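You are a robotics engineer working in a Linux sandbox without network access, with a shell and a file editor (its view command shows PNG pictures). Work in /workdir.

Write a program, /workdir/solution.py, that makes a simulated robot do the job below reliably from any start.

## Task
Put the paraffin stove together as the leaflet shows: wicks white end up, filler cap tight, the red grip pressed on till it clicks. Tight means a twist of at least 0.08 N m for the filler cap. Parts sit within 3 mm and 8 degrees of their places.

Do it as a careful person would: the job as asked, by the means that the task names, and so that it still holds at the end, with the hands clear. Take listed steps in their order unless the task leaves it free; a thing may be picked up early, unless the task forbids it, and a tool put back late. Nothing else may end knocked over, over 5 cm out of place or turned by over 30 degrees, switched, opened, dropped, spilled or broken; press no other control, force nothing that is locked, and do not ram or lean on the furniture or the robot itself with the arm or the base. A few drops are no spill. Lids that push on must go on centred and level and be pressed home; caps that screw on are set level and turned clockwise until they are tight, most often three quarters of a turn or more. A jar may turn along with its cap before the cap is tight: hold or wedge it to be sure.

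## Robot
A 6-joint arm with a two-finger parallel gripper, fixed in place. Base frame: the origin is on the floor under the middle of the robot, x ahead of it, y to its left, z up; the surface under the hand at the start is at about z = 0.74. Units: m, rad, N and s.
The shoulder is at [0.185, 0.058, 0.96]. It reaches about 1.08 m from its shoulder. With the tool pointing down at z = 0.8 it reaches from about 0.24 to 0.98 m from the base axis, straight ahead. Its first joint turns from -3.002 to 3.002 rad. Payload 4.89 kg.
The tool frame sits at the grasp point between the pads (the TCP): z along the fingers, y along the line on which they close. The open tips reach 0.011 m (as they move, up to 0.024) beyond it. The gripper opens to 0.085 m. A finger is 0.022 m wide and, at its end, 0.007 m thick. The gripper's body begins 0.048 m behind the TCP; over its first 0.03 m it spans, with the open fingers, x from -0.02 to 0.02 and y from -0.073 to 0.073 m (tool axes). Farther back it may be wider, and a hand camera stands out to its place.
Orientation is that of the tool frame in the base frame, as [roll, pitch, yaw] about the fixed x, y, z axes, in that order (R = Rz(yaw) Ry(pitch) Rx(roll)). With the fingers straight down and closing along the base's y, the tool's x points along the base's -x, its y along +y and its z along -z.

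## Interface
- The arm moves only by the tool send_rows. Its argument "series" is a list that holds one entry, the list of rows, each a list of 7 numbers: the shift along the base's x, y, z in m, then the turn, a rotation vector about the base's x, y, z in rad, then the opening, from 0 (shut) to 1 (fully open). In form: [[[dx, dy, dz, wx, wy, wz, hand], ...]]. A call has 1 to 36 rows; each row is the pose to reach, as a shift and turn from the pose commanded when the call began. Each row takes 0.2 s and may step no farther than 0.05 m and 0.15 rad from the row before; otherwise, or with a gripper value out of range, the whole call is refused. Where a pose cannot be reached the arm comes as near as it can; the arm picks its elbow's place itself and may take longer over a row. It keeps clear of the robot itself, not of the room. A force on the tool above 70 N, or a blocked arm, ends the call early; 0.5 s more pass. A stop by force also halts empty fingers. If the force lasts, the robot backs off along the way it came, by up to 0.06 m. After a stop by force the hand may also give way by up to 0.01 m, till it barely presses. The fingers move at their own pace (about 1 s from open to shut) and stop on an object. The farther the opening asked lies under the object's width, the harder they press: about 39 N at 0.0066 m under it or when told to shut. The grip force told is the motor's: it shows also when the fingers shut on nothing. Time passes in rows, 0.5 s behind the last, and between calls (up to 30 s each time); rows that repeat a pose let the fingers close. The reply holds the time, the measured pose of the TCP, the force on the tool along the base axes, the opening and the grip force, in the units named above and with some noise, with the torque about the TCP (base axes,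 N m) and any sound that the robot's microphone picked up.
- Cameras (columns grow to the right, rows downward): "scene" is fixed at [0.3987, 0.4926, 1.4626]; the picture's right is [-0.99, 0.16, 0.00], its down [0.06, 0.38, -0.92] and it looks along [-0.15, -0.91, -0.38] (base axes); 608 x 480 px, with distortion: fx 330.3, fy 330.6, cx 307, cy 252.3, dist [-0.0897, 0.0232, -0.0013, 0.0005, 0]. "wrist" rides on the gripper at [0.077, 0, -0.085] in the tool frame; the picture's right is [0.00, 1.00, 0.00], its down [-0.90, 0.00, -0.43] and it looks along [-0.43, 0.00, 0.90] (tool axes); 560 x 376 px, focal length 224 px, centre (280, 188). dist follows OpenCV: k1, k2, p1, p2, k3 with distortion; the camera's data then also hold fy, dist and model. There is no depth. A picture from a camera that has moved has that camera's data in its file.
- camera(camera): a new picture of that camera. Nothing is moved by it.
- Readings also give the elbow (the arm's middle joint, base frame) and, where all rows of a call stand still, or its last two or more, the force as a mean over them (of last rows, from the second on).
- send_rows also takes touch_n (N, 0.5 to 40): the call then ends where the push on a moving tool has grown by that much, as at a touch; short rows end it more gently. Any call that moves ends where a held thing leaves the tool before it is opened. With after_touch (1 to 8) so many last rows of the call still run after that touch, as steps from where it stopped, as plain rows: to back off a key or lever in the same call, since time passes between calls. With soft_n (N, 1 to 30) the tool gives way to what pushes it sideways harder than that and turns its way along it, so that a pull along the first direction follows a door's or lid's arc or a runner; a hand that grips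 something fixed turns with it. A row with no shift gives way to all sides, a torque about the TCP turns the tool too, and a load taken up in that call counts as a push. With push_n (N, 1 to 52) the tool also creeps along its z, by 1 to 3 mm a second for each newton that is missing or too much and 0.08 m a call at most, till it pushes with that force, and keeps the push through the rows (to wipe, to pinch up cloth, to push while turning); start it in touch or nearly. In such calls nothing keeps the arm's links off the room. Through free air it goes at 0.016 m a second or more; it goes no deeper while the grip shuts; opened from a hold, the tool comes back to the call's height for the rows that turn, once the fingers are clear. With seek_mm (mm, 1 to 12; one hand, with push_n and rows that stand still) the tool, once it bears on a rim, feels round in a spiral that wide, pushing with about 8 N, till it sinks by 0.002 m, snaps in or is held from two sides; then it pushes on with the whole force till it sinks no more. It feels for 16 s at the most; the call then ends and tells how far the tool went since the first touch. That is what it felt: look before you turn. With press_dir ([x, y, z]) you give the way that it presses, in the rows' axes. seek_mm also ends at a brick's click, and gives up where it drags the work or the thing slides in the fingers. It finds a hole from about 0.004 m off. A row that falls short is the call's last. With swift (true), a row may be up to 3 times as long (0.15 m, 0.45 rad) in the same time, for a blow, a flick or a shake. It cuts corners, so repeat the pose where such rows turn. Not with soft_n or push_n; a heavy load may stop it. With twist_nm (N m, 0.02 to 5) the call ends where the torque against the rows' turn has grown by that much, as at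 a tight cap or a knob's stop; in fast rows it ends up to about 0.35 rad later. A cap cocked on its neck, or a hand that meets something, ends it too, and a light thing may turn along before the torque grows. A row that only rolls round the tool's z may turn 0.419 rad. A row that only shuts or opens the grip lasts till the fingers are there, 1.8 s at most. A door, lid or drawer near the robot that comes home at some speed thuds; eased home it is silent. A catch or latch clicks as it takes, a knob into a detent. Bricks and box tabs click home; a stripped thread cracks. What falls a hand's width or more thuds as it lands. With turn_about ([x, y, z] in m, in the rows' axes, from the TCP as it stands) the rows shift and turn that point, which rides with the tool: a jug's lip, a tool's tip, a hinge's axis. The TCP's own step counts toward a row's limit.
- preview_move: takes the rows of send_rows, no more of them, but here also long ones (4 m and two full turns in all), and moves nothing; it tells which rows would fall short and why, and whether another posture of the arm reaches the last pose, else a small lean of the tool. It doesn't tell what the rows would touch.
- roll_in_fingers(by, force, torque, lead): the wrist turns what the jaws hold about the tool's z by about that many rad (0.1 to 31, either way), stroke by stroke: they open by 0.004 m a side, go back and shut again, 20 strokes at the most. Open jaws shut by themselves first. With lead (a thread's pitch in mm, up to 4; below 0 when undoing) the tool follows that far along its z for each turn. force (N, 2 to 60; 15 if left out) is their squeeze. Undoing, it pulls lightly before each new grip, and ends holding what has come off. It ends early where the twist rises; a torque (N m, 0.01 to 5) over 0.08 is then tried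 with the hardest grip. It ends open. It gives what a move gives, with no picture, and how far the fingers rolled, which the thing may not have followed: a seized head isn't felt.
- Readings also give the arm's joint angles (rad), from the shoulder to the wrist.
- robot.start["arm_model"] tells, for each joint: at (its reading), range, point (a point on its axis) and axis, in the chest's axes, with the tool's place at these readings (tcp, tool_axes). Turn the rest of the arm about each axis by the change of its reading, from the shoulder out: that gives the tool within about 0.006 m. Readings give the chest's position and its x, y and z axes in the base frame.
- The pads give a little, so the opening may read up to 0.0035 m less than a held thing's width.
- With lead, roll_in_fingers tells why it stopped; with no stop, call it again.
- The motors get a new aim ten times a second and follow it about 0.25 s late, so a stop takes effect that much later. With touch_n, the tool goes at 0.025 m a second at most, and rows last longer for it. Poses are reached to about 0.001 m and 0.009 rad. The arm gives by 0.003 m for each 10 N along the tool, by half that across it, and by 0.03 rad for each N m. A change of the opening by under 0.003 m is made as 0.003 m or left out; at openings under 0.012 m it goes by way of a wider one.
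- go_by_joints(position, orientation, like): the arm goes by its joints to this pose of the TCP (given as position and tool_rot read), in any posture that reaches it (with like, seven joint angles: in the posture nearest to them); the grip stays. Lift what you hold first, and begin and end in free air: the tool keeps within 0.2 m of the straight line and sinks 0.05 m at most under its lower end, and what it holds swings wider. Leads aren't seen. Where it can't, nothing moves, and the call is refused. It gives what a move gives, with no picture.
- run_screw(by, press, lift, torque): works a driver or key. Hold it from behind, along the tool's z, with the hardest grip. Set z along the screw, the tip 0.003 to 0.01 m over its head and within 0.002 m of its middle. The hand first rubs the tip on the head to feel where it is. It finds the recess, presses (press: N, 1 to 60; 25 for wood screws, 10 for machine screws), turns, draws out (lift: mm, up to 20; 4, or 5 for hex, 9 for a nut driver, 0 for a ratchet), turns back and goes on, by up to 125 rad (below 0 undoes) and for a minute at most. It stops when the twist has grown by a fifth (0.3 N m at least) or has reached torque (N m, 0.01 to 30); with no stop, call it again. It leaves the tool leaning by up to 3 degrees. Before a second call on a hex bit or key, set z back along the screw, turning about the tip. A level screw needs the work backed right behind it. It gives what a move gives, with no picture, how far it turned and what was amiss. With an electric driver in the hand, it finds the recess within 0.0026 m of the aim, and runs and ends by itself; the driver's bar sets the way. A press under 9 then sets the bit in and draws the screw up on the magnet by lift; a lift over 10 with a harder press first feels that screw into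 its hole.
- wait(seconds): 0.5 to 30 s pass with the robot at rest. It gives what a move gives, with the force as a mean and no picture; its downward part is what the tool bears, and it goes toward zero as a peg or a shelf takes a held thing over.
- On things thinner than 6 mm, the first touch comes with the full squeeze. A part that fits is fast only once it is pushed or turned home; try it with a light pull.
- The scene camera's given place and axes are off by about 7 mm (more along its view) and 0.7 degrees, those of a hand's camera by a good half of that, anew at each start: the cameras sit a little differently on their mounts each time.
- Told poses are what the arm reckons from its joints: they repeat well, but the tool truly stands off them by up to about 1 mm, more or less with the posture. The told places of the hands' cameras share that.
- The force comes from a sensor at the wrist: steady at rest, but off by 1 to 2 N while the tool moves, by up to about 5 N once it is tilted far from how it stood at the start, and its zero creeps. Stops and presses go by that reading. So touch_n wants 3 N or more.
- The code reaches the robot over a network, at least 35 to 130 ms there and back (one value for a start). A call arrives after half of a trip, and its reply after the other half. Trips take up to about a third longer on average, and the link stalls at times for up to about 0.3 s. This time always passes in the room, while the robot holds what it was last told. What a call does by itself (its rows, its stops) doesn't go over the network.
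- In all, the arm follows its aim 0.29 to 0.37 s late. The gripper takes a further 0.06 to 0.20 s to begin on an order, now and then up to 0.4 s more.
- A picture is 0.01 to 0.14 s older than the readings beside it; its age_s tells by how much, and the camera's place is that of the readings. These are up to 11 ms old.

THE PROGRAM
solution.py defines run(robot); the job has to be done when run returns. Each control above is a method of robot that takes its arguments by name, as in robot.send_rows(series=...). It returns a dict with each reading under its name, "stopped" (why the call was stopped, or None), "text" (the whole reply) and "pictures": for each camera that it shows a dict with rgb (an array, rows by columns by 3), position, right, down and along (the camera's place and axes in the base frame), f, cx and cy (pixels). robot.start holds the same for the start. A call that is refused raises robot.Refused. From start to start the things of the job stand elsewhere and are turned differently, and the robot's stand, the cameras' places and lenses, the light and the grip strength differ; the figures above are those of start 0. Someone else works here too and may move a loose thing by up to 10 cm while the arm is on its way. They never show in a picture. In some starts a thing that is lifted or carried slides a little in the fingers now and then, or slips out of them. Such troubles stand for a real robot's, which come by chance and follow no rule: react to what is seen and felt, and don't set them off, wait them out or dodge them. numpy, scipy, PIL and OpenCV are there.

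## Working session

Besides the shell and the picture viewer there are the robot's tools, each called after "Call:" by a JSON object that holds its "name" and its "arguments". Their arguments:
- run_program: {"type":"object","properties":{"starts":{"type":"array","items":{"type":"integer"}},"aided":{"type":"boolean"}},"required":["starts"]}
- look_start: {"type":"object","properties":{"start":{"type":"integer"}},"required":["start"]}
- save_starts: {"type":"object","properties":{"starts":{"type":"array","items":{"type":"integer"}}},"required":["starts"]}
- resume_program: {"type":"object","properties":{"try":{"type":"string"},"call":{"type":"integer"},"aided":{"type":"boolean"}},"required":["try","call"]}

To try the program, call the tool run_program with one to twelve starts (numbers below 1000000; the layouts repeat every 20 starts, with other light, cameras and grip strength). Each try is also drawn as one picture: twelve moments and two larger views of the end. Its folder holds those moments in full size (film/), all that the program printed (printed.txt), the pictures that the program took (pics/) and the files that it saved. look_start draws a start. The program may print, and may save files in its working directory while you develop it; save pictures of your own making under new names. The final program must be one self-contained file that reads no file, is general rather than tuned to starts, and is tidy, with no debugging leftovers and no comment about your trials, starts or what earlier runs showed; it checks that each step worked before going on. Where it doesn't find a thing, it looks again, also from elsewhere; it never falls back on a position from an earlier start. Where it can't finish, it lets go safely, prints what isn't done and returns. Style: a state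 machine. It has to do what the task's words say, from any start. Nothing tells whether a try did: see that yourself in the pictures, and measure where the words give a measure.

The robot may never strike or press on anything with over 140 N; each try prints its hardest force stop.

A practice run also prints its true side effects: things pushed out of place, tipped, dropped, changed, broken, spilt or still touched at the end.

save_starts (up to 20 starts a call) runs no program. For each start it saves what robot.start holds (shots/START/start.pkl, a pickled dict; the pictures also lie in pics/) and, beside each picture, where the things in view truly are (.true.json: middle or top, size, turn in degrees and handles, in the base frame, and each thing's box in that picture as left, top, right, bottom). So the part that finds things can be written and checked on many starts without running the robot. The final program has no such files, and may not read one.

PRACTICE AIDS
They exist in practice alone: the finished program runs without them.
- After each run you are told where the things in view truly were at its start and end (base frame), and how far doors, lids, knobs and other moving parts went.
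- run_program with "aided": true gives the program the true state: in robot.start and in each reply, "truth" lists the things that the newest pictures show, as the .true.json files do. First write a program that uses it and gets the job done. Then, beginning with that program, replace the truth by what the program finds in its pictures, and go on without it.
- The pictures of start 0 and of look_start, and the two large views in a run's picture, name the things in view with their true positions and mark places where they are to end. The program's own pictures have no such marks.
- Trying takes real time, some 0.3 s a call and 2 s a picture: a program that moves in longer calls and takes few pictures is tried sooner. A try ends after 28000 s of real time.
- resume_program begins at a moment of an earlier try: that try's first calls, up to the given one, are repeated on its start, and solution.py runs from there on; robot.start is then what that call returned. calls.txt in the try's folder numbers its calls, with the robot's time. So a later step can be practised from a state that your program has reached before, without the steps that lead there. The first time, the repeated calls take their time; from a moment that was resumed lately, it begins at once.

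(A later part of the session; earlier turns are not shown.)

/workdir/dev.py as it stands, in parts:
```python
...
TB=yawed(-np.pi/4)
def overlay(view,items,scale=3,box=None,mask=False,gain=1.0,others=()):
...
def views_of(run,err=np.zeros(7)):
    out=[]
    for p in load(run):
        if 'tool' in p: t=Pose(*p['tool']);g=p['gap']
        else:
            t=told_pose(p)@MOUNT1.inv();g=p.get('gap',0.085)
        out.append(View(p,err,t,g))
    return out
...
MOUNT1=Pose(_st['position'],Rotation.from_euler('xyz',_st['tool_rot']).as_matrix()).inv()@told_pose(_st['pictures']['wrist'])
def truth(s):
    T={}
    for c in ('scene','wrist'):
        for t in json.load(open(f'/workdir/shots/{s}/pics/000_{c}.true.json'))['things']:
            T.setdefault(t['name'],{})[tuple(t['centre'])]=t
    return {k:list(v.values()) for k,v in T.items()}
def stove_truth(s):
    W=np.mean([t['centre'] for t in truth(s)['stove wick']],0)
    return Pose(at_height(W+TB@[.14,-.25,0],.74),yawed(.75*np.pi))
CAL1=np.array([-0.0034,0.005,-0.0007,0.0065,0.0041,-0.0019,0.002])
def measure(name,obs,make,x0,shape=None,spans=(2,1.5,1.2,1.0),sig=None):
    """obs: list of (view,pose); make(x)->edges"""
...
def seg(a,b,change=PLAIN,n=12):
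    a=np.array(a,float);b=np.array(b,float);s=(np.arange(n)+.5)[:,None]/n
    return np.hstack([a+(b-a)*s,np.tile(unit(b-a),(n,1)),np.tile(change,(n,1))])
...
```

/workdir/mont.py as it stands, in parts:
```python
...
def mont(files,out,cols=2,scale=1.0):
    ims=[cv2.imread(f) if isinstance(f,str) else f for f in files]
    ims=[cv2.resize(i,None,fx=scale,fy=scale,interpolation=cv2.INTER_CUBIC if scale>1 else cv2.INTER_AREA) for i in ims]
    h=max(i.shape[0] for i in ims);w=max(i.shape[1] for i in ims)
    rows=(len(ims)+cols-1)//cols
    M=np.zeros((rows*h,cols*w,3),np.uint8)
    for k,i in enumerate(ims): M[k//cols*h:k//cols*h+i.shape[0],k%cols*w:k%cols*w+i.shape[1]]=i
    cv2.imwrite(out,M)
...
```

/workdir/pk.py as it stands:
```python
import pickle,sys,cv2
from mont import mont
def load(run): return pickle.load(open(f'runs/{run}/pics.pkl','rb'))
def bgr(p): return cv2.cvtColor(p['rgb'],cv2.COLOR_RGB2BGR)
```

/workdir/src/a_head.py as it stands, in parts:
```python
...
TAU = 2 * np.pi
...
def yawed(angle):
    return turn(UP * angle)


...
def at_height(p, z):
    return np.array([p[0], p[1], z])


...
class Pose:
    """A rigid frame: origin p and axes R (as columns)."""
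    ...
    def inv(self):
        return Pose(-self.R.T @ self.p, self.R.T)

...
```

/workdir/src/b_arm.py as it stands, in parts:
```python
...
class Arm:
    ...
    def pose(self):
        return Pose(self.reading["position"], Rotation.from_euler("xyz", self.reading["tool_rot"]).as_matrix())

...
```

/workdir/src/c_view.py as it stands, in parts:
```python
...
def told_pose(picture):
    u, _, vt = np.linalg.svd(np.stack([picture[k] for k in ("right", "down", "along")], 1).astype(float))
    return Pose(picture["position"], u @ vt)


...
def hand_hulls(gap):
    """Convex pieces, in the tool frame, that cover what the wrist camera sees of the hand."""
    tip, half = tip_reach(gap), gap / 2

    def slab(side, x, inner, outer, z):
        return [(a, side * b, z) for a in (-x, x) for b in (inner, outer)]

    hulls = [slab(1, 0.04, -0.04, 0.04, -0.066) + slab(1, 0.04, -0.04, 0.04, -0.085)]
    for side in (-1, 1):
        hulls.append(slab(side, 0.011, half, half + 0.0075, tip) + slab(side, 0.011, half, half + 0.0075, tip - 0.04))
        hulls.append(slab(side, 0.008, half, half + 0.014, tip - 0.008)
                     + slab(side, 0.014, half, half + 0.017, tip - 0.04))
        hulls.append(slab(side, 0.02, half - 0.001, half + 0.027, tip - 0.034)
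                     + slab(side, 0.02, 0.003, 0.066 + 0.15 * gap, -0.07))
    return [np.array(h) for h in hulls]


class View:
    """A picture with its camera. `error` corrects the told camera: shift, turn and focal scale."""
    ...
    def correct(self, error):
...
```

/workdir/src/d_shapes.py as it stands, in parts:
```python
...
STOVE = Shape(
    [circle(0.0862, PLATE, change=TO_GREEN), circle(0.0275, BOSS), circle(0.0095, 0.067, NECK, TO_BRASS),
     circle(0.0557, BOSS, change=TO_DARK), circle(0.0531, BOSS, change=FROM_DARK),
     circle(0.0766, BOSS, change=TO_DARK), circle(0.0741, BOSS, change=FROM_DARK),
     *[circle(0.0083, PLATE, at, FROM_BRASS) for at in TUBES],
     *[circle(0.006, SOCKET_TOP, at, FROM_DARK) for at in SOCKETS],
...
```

View /workdir/v/a.png

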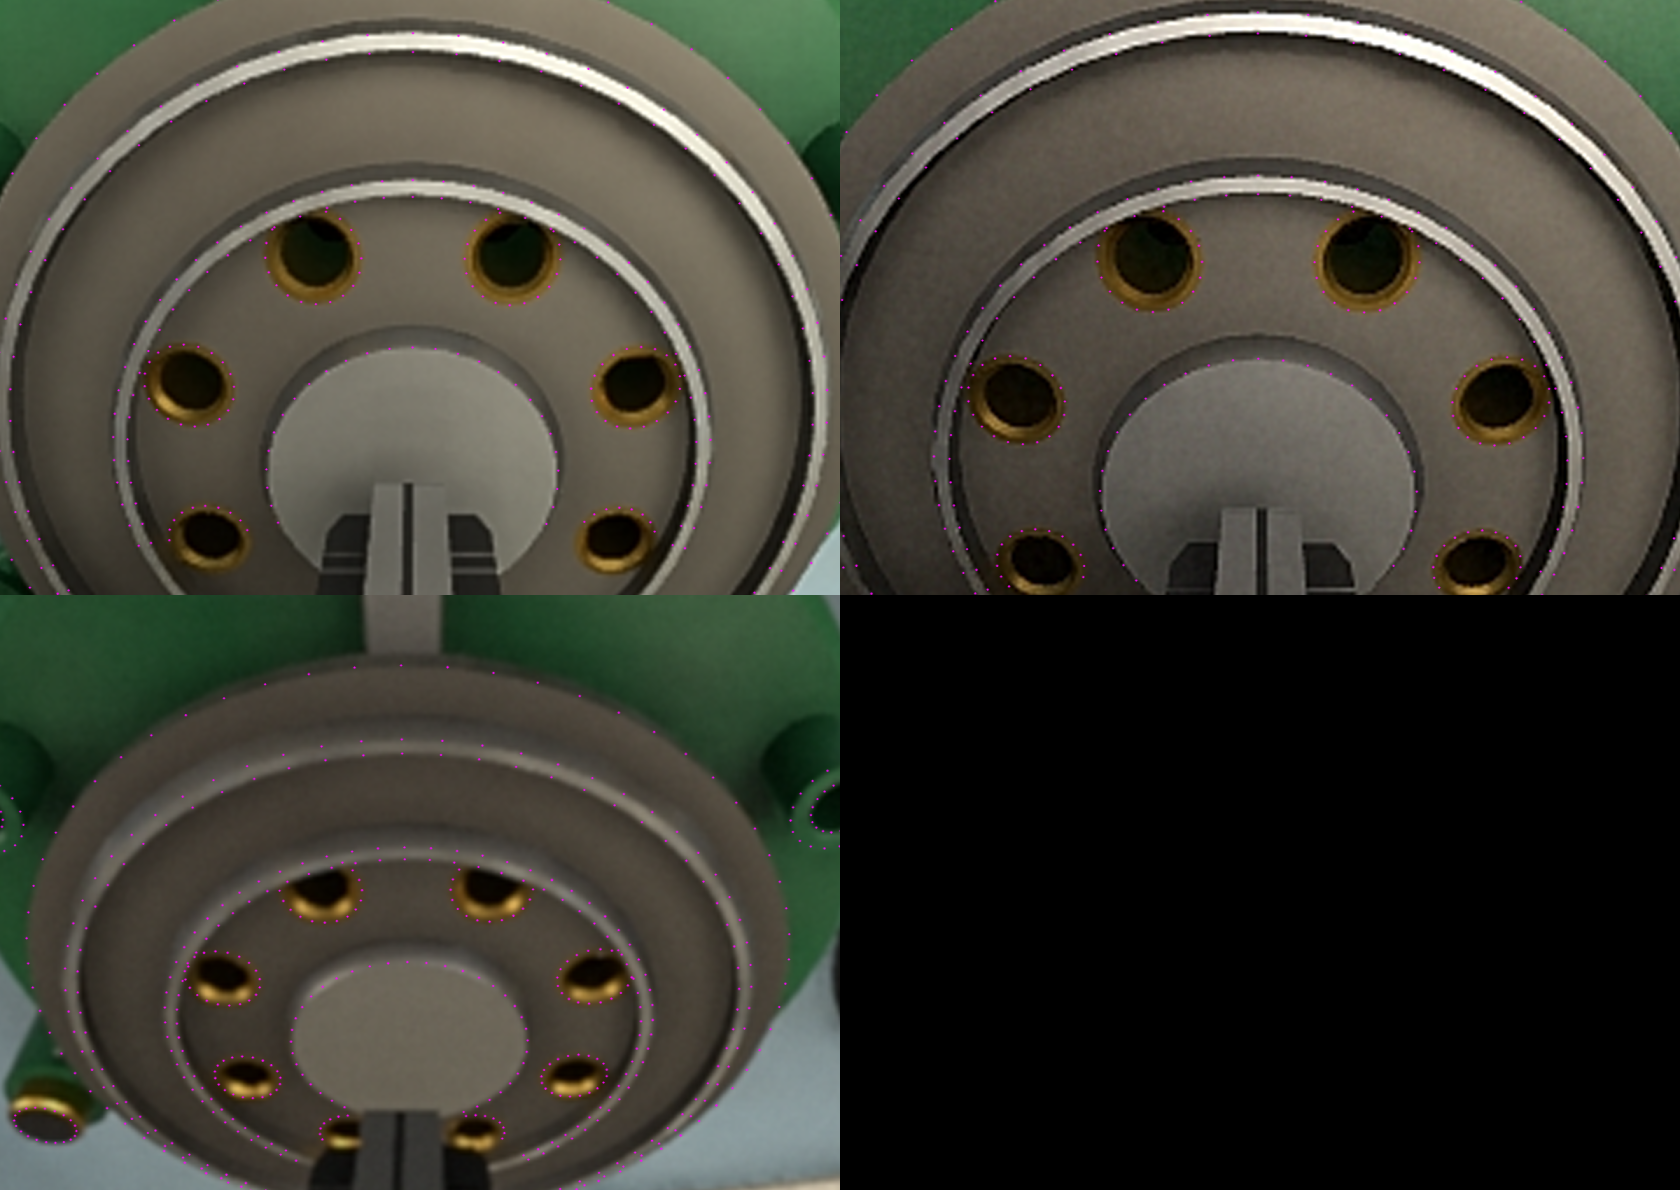

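```bash
cd /workdir; sed -i 's/circle(0.0083, PLATE, at, FROM_BRASS)/circle(0.0085, PLATE, at, FROM_BRASS)/' src/d_shapes.py
cat > t1.py <<'EOF'
exec(open('dev.py').read())
for name,idx in (('all',range(8)),('nolean',(0,1,2,3,4,5,7)),('nolow',(0,1,2,3,4,5,6)),('few',(0,1,2,4,5))):
  print(name)
  for s in (4,5,6,7,10,19):
    V=views_of(f'007_start{s}');S=stove_truth(s)
    f=Fit(STOVE,S,[V[i] for i in idx],[.01,.01,0,0,0,.03],play=[.005]*3+[.008]*3+[0],spans=(10,8,6,4,3,2,1.5,1.5))
    for v in V: v.correct(f.change)
    print(s,np.round(TB.T@(f.pose.p-S.p)*1000,1)[:2],'%.4f'%(f.pose.yaw-S.yaw),f.change[:6],round(f.support,2),end=' ')
    obs=[(v,v.tool) for v in V]
    for v in V: v.free[:]=1
    measure('pad',obs,lambda x:np.vstack([seg((.011,x[0]-.007,x[1]),(.011,x[0]+.007,x[1])),seg((.011,x[0]+.007,.018),(.011,x[0]+.007,-.008)),seg((.011,x[0]-.007,.018),(.011,x[0]-.007,-.008))]),[0,.024],spans=(3,2,1.5))
EOF
python3 t1.py
```

```text
all
4 [ 1.4 -0.7] -0.0006 [ 0.0012  0.003  -0.0028 -0.0019  0.0073 -0.0009] 0.92 pad            [ 0.66 22.49] med 0.38 sup 0.39 288
5 [-1.1 -1.3] -0.0019 [-0.0014 -0.0023  0.0018 -0.0021  0.002   0.0011] 0.9 pad            [ 0.76 21.33] med 0.39 sup 0.43 288
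6 [1.4 0.8] -0.0010 [ 0.0012 -0.0001 -0.0037  0.008  -0.0013 -0.0016] 0.83 pad            [-0.44 22.77] med 0.35 sup 0.39 288
7 [-1.3  0.9] -0.0007 [ 0.0019 -0.0008 -0.0035 -0.0048  0.0035  0.001 ] 0.85 pad            [-0.16 22.69] med 0.44 sup 0.48 288
10 [-0.9 -1.5] -0.0007 [ 0.0003  0.0007  0.0076  0.004  -0.0006 -0.0018] 0.9 pad            [-0.31 22.3 ] med 0.36 sup 0.47 288
19 [-1.3 -0.3] 0.0007 [ 0.0036 -0.0013  0.0066 -0.0021 -0.0032  0.0045] 0.87 pad            [ 0.44 22.91] med 0.41 sup 0.51 288
nolean
4 [ 1.4 -0.7] -0.0006 [ 0.0012  0.0031 -0.0028 -0.0016  0.0073 -0.0009] 0.92 pad            [ 0.65 24.5 ] med 0.35 sup 0.40 288
5 [-1.1 -1.3] -0.0018 [-0.0014 -0.0024  0.0018 -0.0024  0.0019  0.001 ] 0.91 pad            [ 0.8  21.42] med 0.40 sup 0.42 288
6 [1.4 0.8] -0.0011 [ 0.0012 -0.     -0.0037  0.0081 -0.0014 -0.0015] 0.83 pad            [-0.45 22.71] med 0.36 sup 0.39 288
7 [-1.2  0.9] -0.0006 [ 0.002  -0.0008 -0.0035 -0.0048  0.0034  0.001 ] 0.85 pad            [-0.1  22.64] med 0.46 sup 0.50 288
10 [-0.9 -1.5] -0.0007 [ 0.0003  0.0007  0.0076  0.004  -0.0005 -0.0018] 0.9 pad            [-0.34 22.31] med 0.36 sup 0.48 288
19 [-1.3 -0.3] 0.0006 [ 0.0036 -0.0012  0.0066 -0.002  -0.0032  0.0046] 0.87 pad            [ 0.4  22.92] med 0.42 sup 0.49 288
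nolow
4 [ 1.5 -0.8] -0.0006 [ 0.0013  0.0028 -0.0029 -0.0028  0.0071 -0.0009] 0.92 pad            [ 0.69 22.66] med 0.31 sup 0.40 288
5 [-1.1 -1.3] -0.0019 [-0.0013 -0.0022  0.0018 -0.0017  0.0018  0.001 ] 0.9 pad            [ 0.82 21.21] med 0.35 sup 0.43 288
6 [1.4 0.8] -0.0012 [ 0.0012  0.     -0.0037  0.0084 -0.0015 -0.0016] 0.82 pad            [-0.4  22.62] med 0.35 sup 0.39 288
7 [-1.3  0.9] -0.0008 [ 0.0019 -0.0007 -0.0035 -0.0044  0.0036  0.0011] 0.84 pad            [-0.18 22.57] med 0.42 sup 0.50 288
10 [-0.9 -1.6] -0.0008 [ 0.0003  0.0007  0.0076  0.0036 -0.0006 -0.0019] 0.9 pad            [-0.32 22.39] med 0.34 sup 0.47 288
19 [-1.3 -0.3] 0.0007 [ 0.0037 -0.0014  0.0065 -0.0027 -0.0037  0.0044] 0.86 pad            [ 0.52 22.99] med 0.42 sup 0.47 288
few
4 [ 1.5 -0.7] -0.0006 [ 0.001   0.0027 -0.003  -0.0034  0.0076 -0.0008] 0.91 pad            [ 0.53 24.85] med 0.36 sup 0.41 288
5 [-1.1 -1.3] -0.0018 [-0.0013 -0.0023  0.0018 -0.002   0.0016  0.0009] 0.89 pad            [ 0.85 21.32] med 0.39 sup 0.42 288
6 [1.3 0.7] -0.0021 [ 0.0014  0.0005 -0.0035  0.0103 -0.0019 -0.0017] 0.79 pad            [-0.3  22.23] med 0.42 sup 0.37 288
7 [-1.4  0.9] -0.0008 [ 0.002  -0.0003 -0.0034 -0.0028  0.0033  0.0008] 0.82 pad            [-0.18 22.2 ] med 0.41 sup 0.49 288
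10 [-0.8 -1.5] -0.0011 [ 0.0002  0.0006  0.0076  0.0033 -0.0003 -0.0018] 0.88 pad            [-0.42 22.49] med 0.33 sup 0.46 288
19 [-1.4 -0.3] 0.0010 [ 0.0038 -0.0011  0.0066 -0.0017 -0.0038  0.0043] 0.84 pad            [ 0.55 22.79] med 0.42 sup 0.48 288
```

```bash
cd /workdir; python3 - <<'EOF'
s=open('src/c_view.py').read()
a=s.index('    hulls = [slab(1');b=s.index('    return [np.array(h) for h in hulls]')
s=s[:a]+'''    hulls = [slab(1, 0.03, -0.04, 0.04, -0.068) + slab(1, 0.04, -0.04, 0.04, -0.085)]
    for side in (-1, 1):
        hulls.append(slab(side, 0.011, half, half + 0.007, tip) + slab(side, 0.011, half, half + 0.007, tip - 0.04))
        hulls.append(slab(side, 0.008, half + 0.002, half + 0.014, tip - 0.006)
                     + slab(side, 0.009, half + 0.002, half + 0.015, tip - 0.04))
        hulls.append(slab(side, 0.019, half, half + 0.015, tip - 0.041) + slab(side, 0.019, 0.005, 0.02, -0.072))
        hulls.append(slab(side, 0.013, half + 0.019, half + 0.03, tip - 0.038)
                     + slab(side, 0.013, half + 0.01, half + 0.03, tip - 0.045)
                     + slab(side, 0.013, 0.035, 0.066 + 0.1 * gap, -0.048 - 0.28 * gap)
                     + slab(side, 0.013, 0.035, 0.06, -0.08))
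'''+s[b:]
open('src/c_view.py','w').write(s)
EOF
cat > t3.py <<'EOF'
exec(open('dev.py').read())
B=load('005_start1');C=load('006_start1')
ims=[]
for p,g in ((B[3],0),(B[0],.085),(B[7],.0335),(B[23],.0105),(C[7],.066),(B[4],.06)):
    v=View(p,CAL1,told_pose(p)@MOUNT1.inv(),g)
    im=cv2.resize(np.clip(p['rgb'][...,::-1]*2.0,0,255).astype(np.uint8),None,fx=2,fy=2,interpolation=cv2.INTER_CUBIC)
    m=cv2.resize(v.free,None,fx=2,fy=2,interpolation=cv2.INTER_NEAREST)<.5
    im[m^(cv2.erode(m.astype(np.uint8),np.ones((3,3)))>0)]=(255,0,255)
    ims.append(im[380:])
mont(ims,'v/a.png',2,.8)
EOF
python3 t3.py
```

```text
(no output)
```

View /workdir/v/a.png

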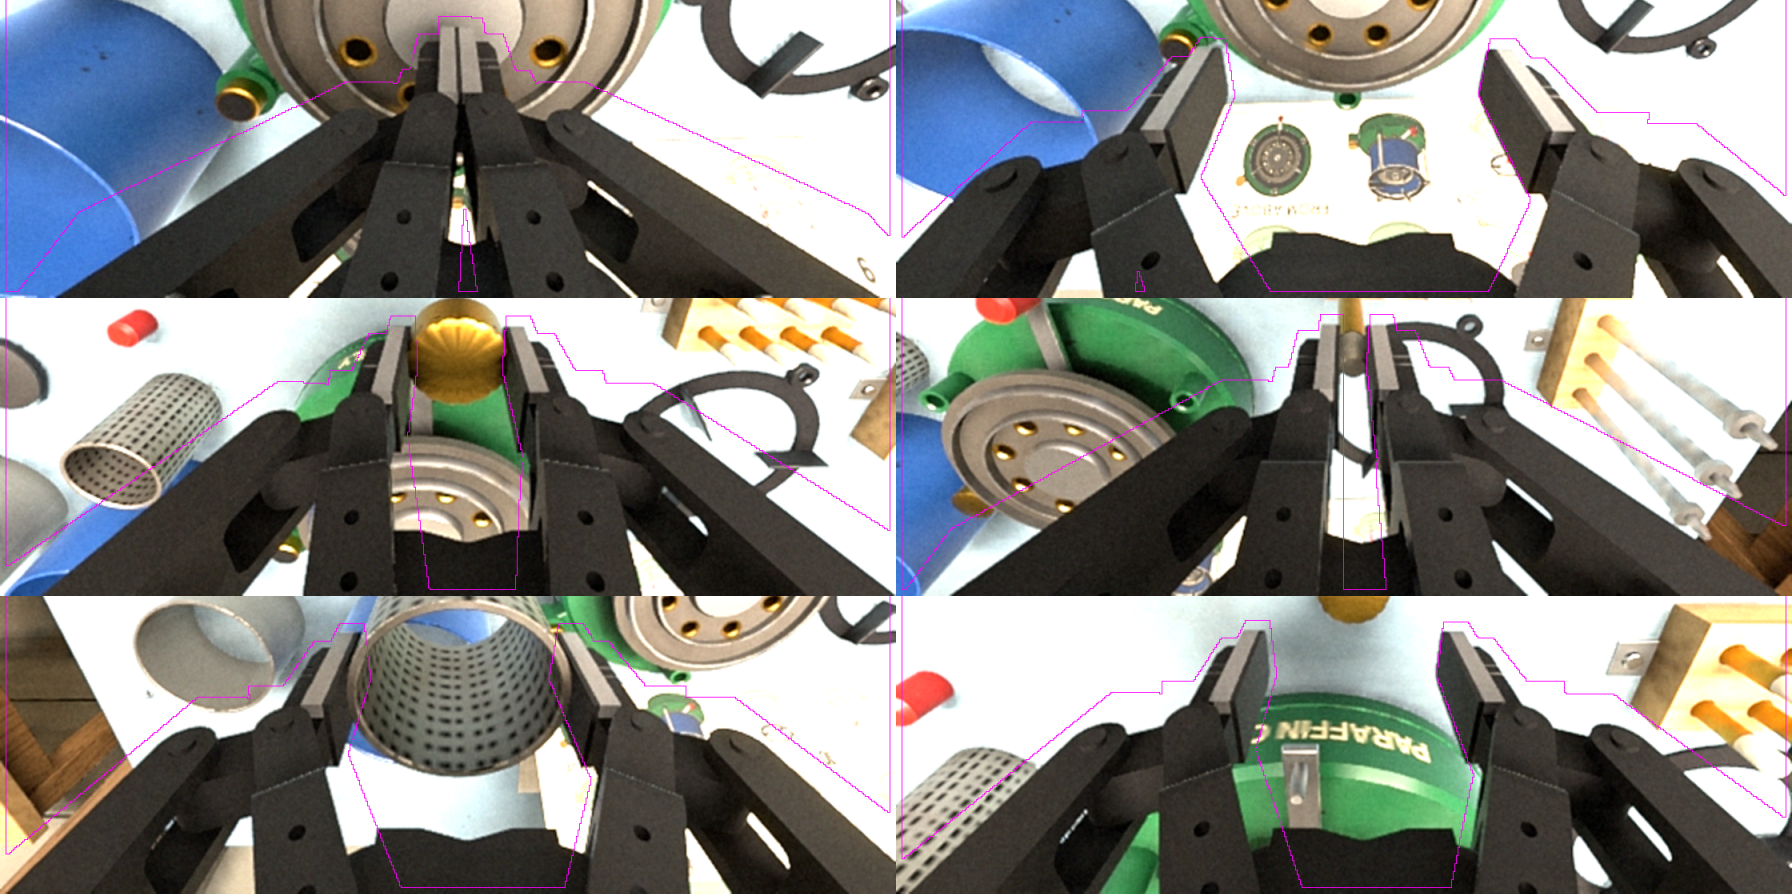

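```bash
cd /workdir; python3 - <<'EOF'
s=open('src/c_view.py').read()
a=s.index('    hulls = [slab(1');b=s.index('    return [np.array(h) for h in hulls]')
s=s[:a]+'''    tip -= 0.001
    hulls = [slab(1, 0.021, -0.04, 0.04, -0.054) + slab(1, 0.04, -0.04, 0.04, -0.085)]
    for side in (-1, 1):
        hulls += [slab(side, 0.011, half, half + 0.007, tip) + slab(side, 0.011, half, half + 0.007, tip - 0.04),
                  slab(side, 0.007, half + 0.002, half + 0.014, tip - 0.007)
                  + slab(side, 0.007, half + 0.002, half + 0.015, tip - 0.04),
                  slab(side, 0.01, half + 0.002, half + 0.014, tip - 0.038)
                  + slab(side, 0.018, half, half + 0.014, tip - 0.052) + slab(side, 0.018, 0.005, 0.02, -0.072),
                  slab(side, 0.007, half + 0.01, half + 0.031, tip - 0.041)
                  + slab(side, 0.007, 0.035, 0.066 + 0.1 * gap, -0.058 - 0.25 * gap)
                  + slab(side, 0.007, 0.035, 0.06, -0.09)]
'''+s[b:]
open('src/c_view.py','w').write(s)
EOF
python3 t3.py
cat > t4.py <<'EOF'
exec(open('dev.py').read())
for s in (1,4,5,6,7,10,19):
    T=truth(s);print(s,{k:(len(v),v[0]['centre'],v[0]['yaw']) for k,v in T.items()})
A=views_of('004_start1',CAL1)
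mont([bgr(v.picture) for v in A],'v/b.png',5,.6)
EOF
python3 t4.py
```

```text
1 {'stove wick': (8, [0.606, -0.217, 0.77], -135.0), 'small pierced sleeve': (1, [0.306, -0.639, 0.777], -137.0), 'large pierced sleeve': (1, [0.235, -0.88, 0.78], 33.0), 'heat shield': (1, [0.387, -0.769, 0.789], -140.0), 'flame spreader': (1, [0.181, -0.713, 0.753], 12.0), 'stove post': (3, [0.71, -0.158, 0.816], -135.0), 'pot ring': (1, [0.68, -0.346, 0.75], 138.0)}
4 {'stove wick': (8, [0.677, -0.076, 0.77], -135.0), 'small pierced sleeve': (1, [0.375, -0.482, 0.777], -142.0), 'large pierced sleeve': (1, [0.316, -0.738, 0.78], -139.0), 'heat shield': (1, [0.462, -0.635, 0.789], -134.0), 'flame spreader': (1, [0.238, -0.456, 0.753], -77.0), 'stove post': (3, [0.781, -0.017, 0.816], -135.0), 'pot ring': (1, [0.84, -0.28, 0.75], -135.0)}
5 {'stove wick': (8, [0.712, -0.323, 0.77], -135.0), 'small pierced sleeve': (1, [0.414, -0.739, 0.777], -157.0), 'large pierced sleeve': (1, [0.318, -0.969, 0.78], 114.0), 'heat shield': (1, [0.488, -0.883, 0.789], -137.0), 'flame spreader': (1, [0.247, -0.825, 0.753], 125.0), 'stove post': (3, [0.816, -0.264, 0.816], -135.0), 'pot ring': (1, [0.836, -0.498, 0.75], -149.0)}
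6 {'stove wick': (8, [0.818, -0.147, 0.77], -135.0), 'small pierced sleeve': (1, [0.495, -0.527, 0.777], 40.0), 'large pierced sleeve': (1, [0.352, -0.781, 0.78], 46.0), 'heat shield': (1, [0.588, -0.692, 0.789], -138.0), 'flame spreader': (1, [0.352, -0.608, 0.753], 144.0), 'stove post': (3, [0.922, -0.088, 0.816], -135.0), 'pot ring': (1, [0.89, -0.265, 0.75], -128.0)}
7 {'stove wick': (8, [0.677, -0.217, 0.77], -135.0), 'small pierced sleeve': (1, [0.402, -0.685, 0.777], -125.0), 'large pierced sleeve': (1, [0.176, -0.778, 0.78], -40.0), 'heat shield': (1, [0.464, -0.898, 0.789], -155.0), 'flame spreader': (1, [0.24, -0.651, 0.753], -141.0), 'stove post': (3, [0.781, -0.158, 0.816], -135.0), 'pot ring': (1, [0.773, -0.351, 0.75], -130.0)}
10 {'stove wick': (8, [0.712, -0.111, 0.77], -135.0), 'small pierced sleeve': (1, [0.695, -0.554, 0.777], 116.0), 'large pierced sleeve': (1, [0.23, -0.667, 0.78], 35.0), 'heat shield': (1, [0.482, -0.666, 0.789], -135.0), 'flame spreader': (1, [0.293, -0.462, 0.753], -168.0), 'stove post': (3, [0.816, -0.052, 0.816], -135.0), 'pot ring': (1, [0.859, -0.315, 0.75], -50.0)}
19 {'stove wick': (8, [0.641, -0.252, 0.77], -135.0), 'small pierced sleeve': (1, [0.379, -0.686, 0.777], -45.0), 'large pierced sleeve': (1, [0.171, -0.813, 0.78], 127.0), 'heat shield': (1, [0.407, -0.892, 0.789], 132.0), 'flame spreader': (1, [0.273, -0.653, 0.753], -153.0), 'stove post': (3, [0.745, -0.194, 0.816], -135.0), 'pot ring': (1, [0.727, -0.405, 0.75], -133.0)}
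```

View /workdir/v/a.png

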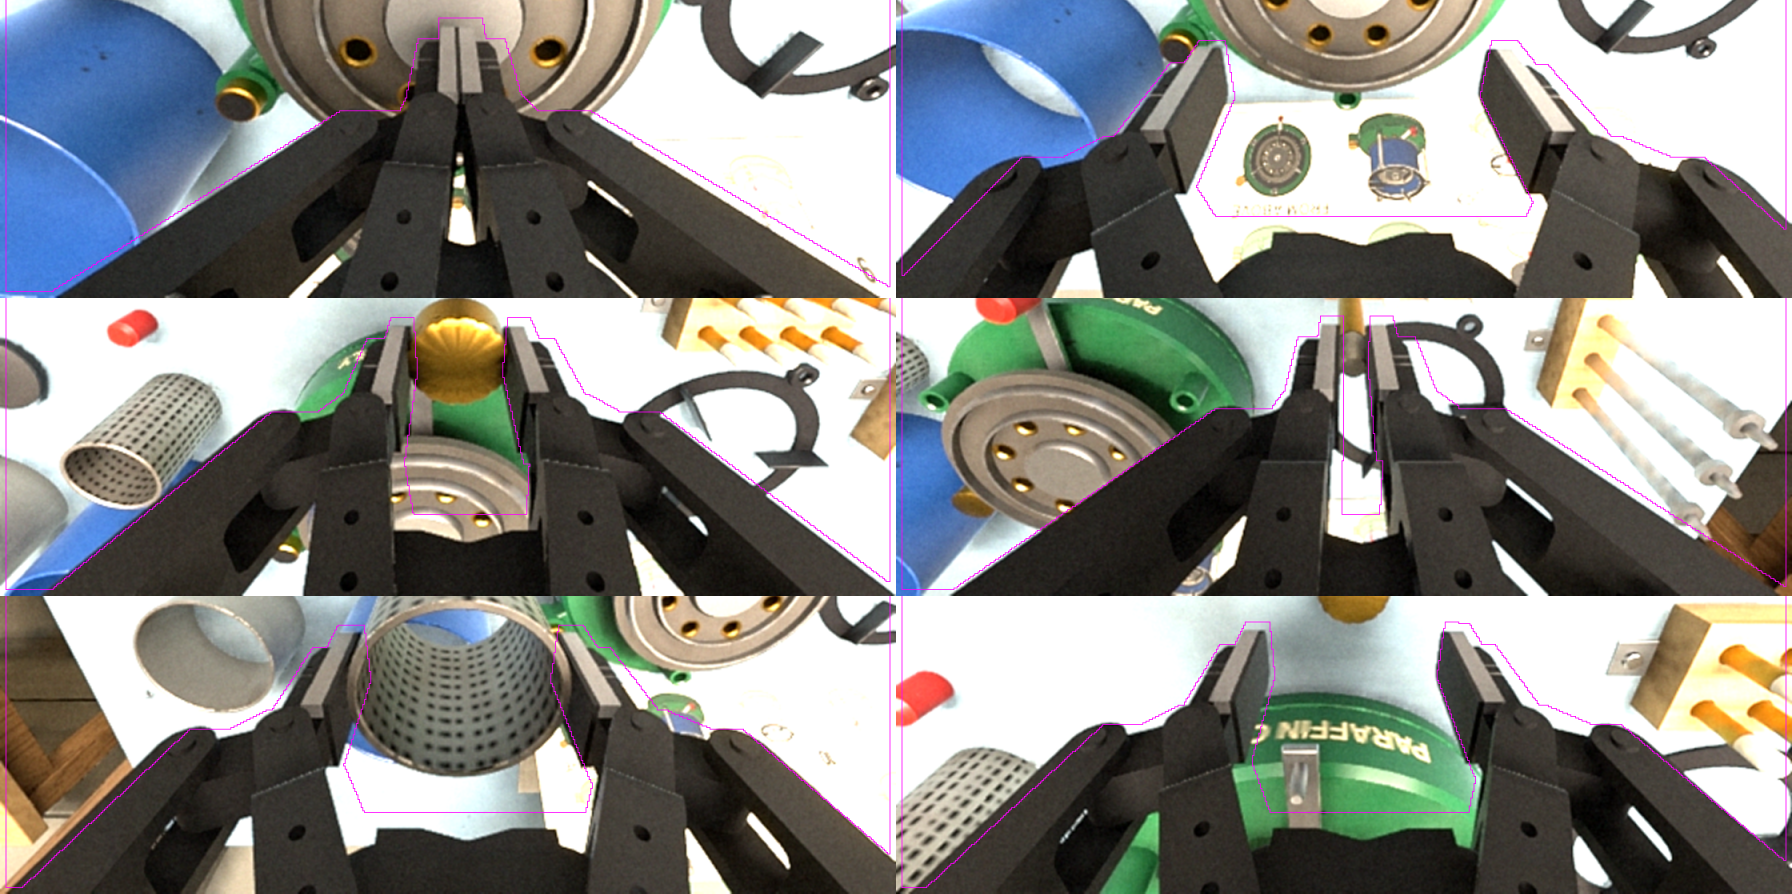

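View /workdir/v/b.png

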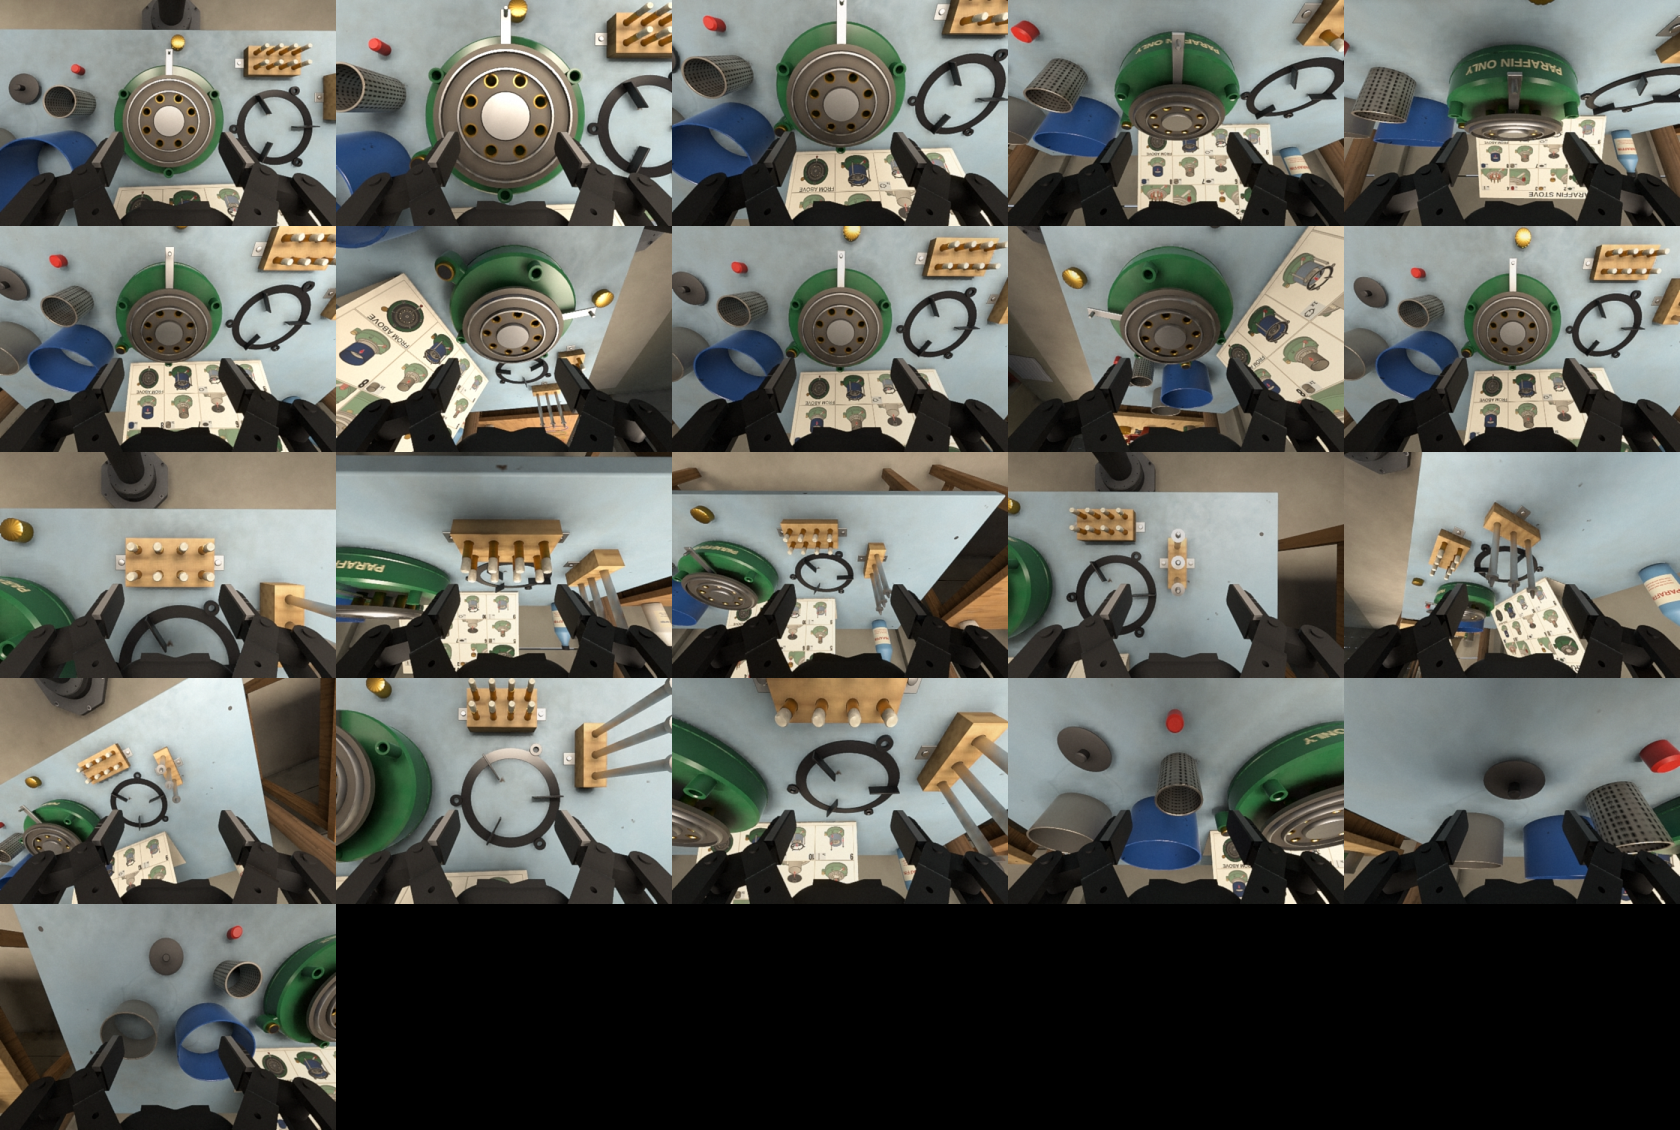

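```bash
cd /workdir; cat > t4.py <<'EOF'
exec(open('dev.py').read())
A=views_of('004_start1',CAL1);S=stove_truth(1)
f=Fit(STOVE,S,A[:10],[.01,.01,0,0,0,.03],play=[.005]*3+[.008]*3+[0],spans=(6,4,3,2,1.5,1.5))
CAL=CAL1+f.change;CAL[6]=0
for v in A:v.correct(CAL)
f=Fit(STOVE,S,A[:10],[.01,.01,0,0,0,.03],play=[.005]*3+[.008]*3+[0],spans=(6,4,3,2,1.5,1.5));CAL=CAL+f.change
print(CAL,f.support,TB.T@(f.pose.p-S.p))
for v in A:v.correct(CAL)
ST=f.pose
T=truth(1);P={}
def at(n): return Pose(at_height(T[n][0]['centre'],.74))
for n,sh,vs in (('small pierced sleeve',SMALL_SLEEVE,(0,2,5,7,9,18,20)),('large pierced sleeve',LARGE_SLEEVE,(18,20)),('heat shield',SHIELD,(7,9,20)),('flame spreader',SPREADER,(0,9,18,19,20))):
    g=Fit(sh,at(n),[A[i] for i in vs],[.005,.005,0,0,0,0]);P[n]=g.pose;print(n,g.support,TB.T@(g.pose.p-at(n).p))
best=max((Fit(RING,Pose(at('pot ring').p,yawed(y)),[A[i] for i in (0,5,7,9,16,17)],[.005,.005,0,0,0,.1],spans=(8,5,3,2,1.5)) for y in np.arange(0,TAU/3,.2)),key=lambda g:g.support)
print('ring',best.support,best.pose.p,np.degrees(best.pose.yaw));P['ring']=best.pose
pickle.dump((CAL,(ST.p,ST.R),{k:(v.p,v.R) for k,v in P.items()}),open('v/p1.pkl','wb'))
ims=[overlay(A[16],[(RING,best.pose)],4,800),overlay(A[17],[(RING,best.pose)],4,800,gain=1.6),overlay(A[19],[(SPREADER,P['flame spreader'])],6,800,gain=2),overlay(A[18],[(SPREADER,P['flame spreader'])],6,800,gain=1.6)]
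mont(ims,'v/a.png',2,1)
EOF
python3 t4.py
```

```text
[-0.0034  0.0051 -0.0003  0.0076  0.0041  0.0003  0.    ] 0.8662128163386118 [ 0.0019 -0.0004  0.    ]
small pierced sleeve 0.8012769353551477 [ 0.002  -0.0001  0.    ]
large pierced sleeve 0.8502673796791443 [ 0.0018 -0.0001  0.    ]
heat shield 0.7310344827586207 [ 0.0022 -0.0008  0.    ]
flame spreader 0.682648401826484 [0.0003 0.0014 0.    ]
ring 0.5982532751091703 [ 0.6886 -0.3407  0.74  ] 47.36716252231815
```

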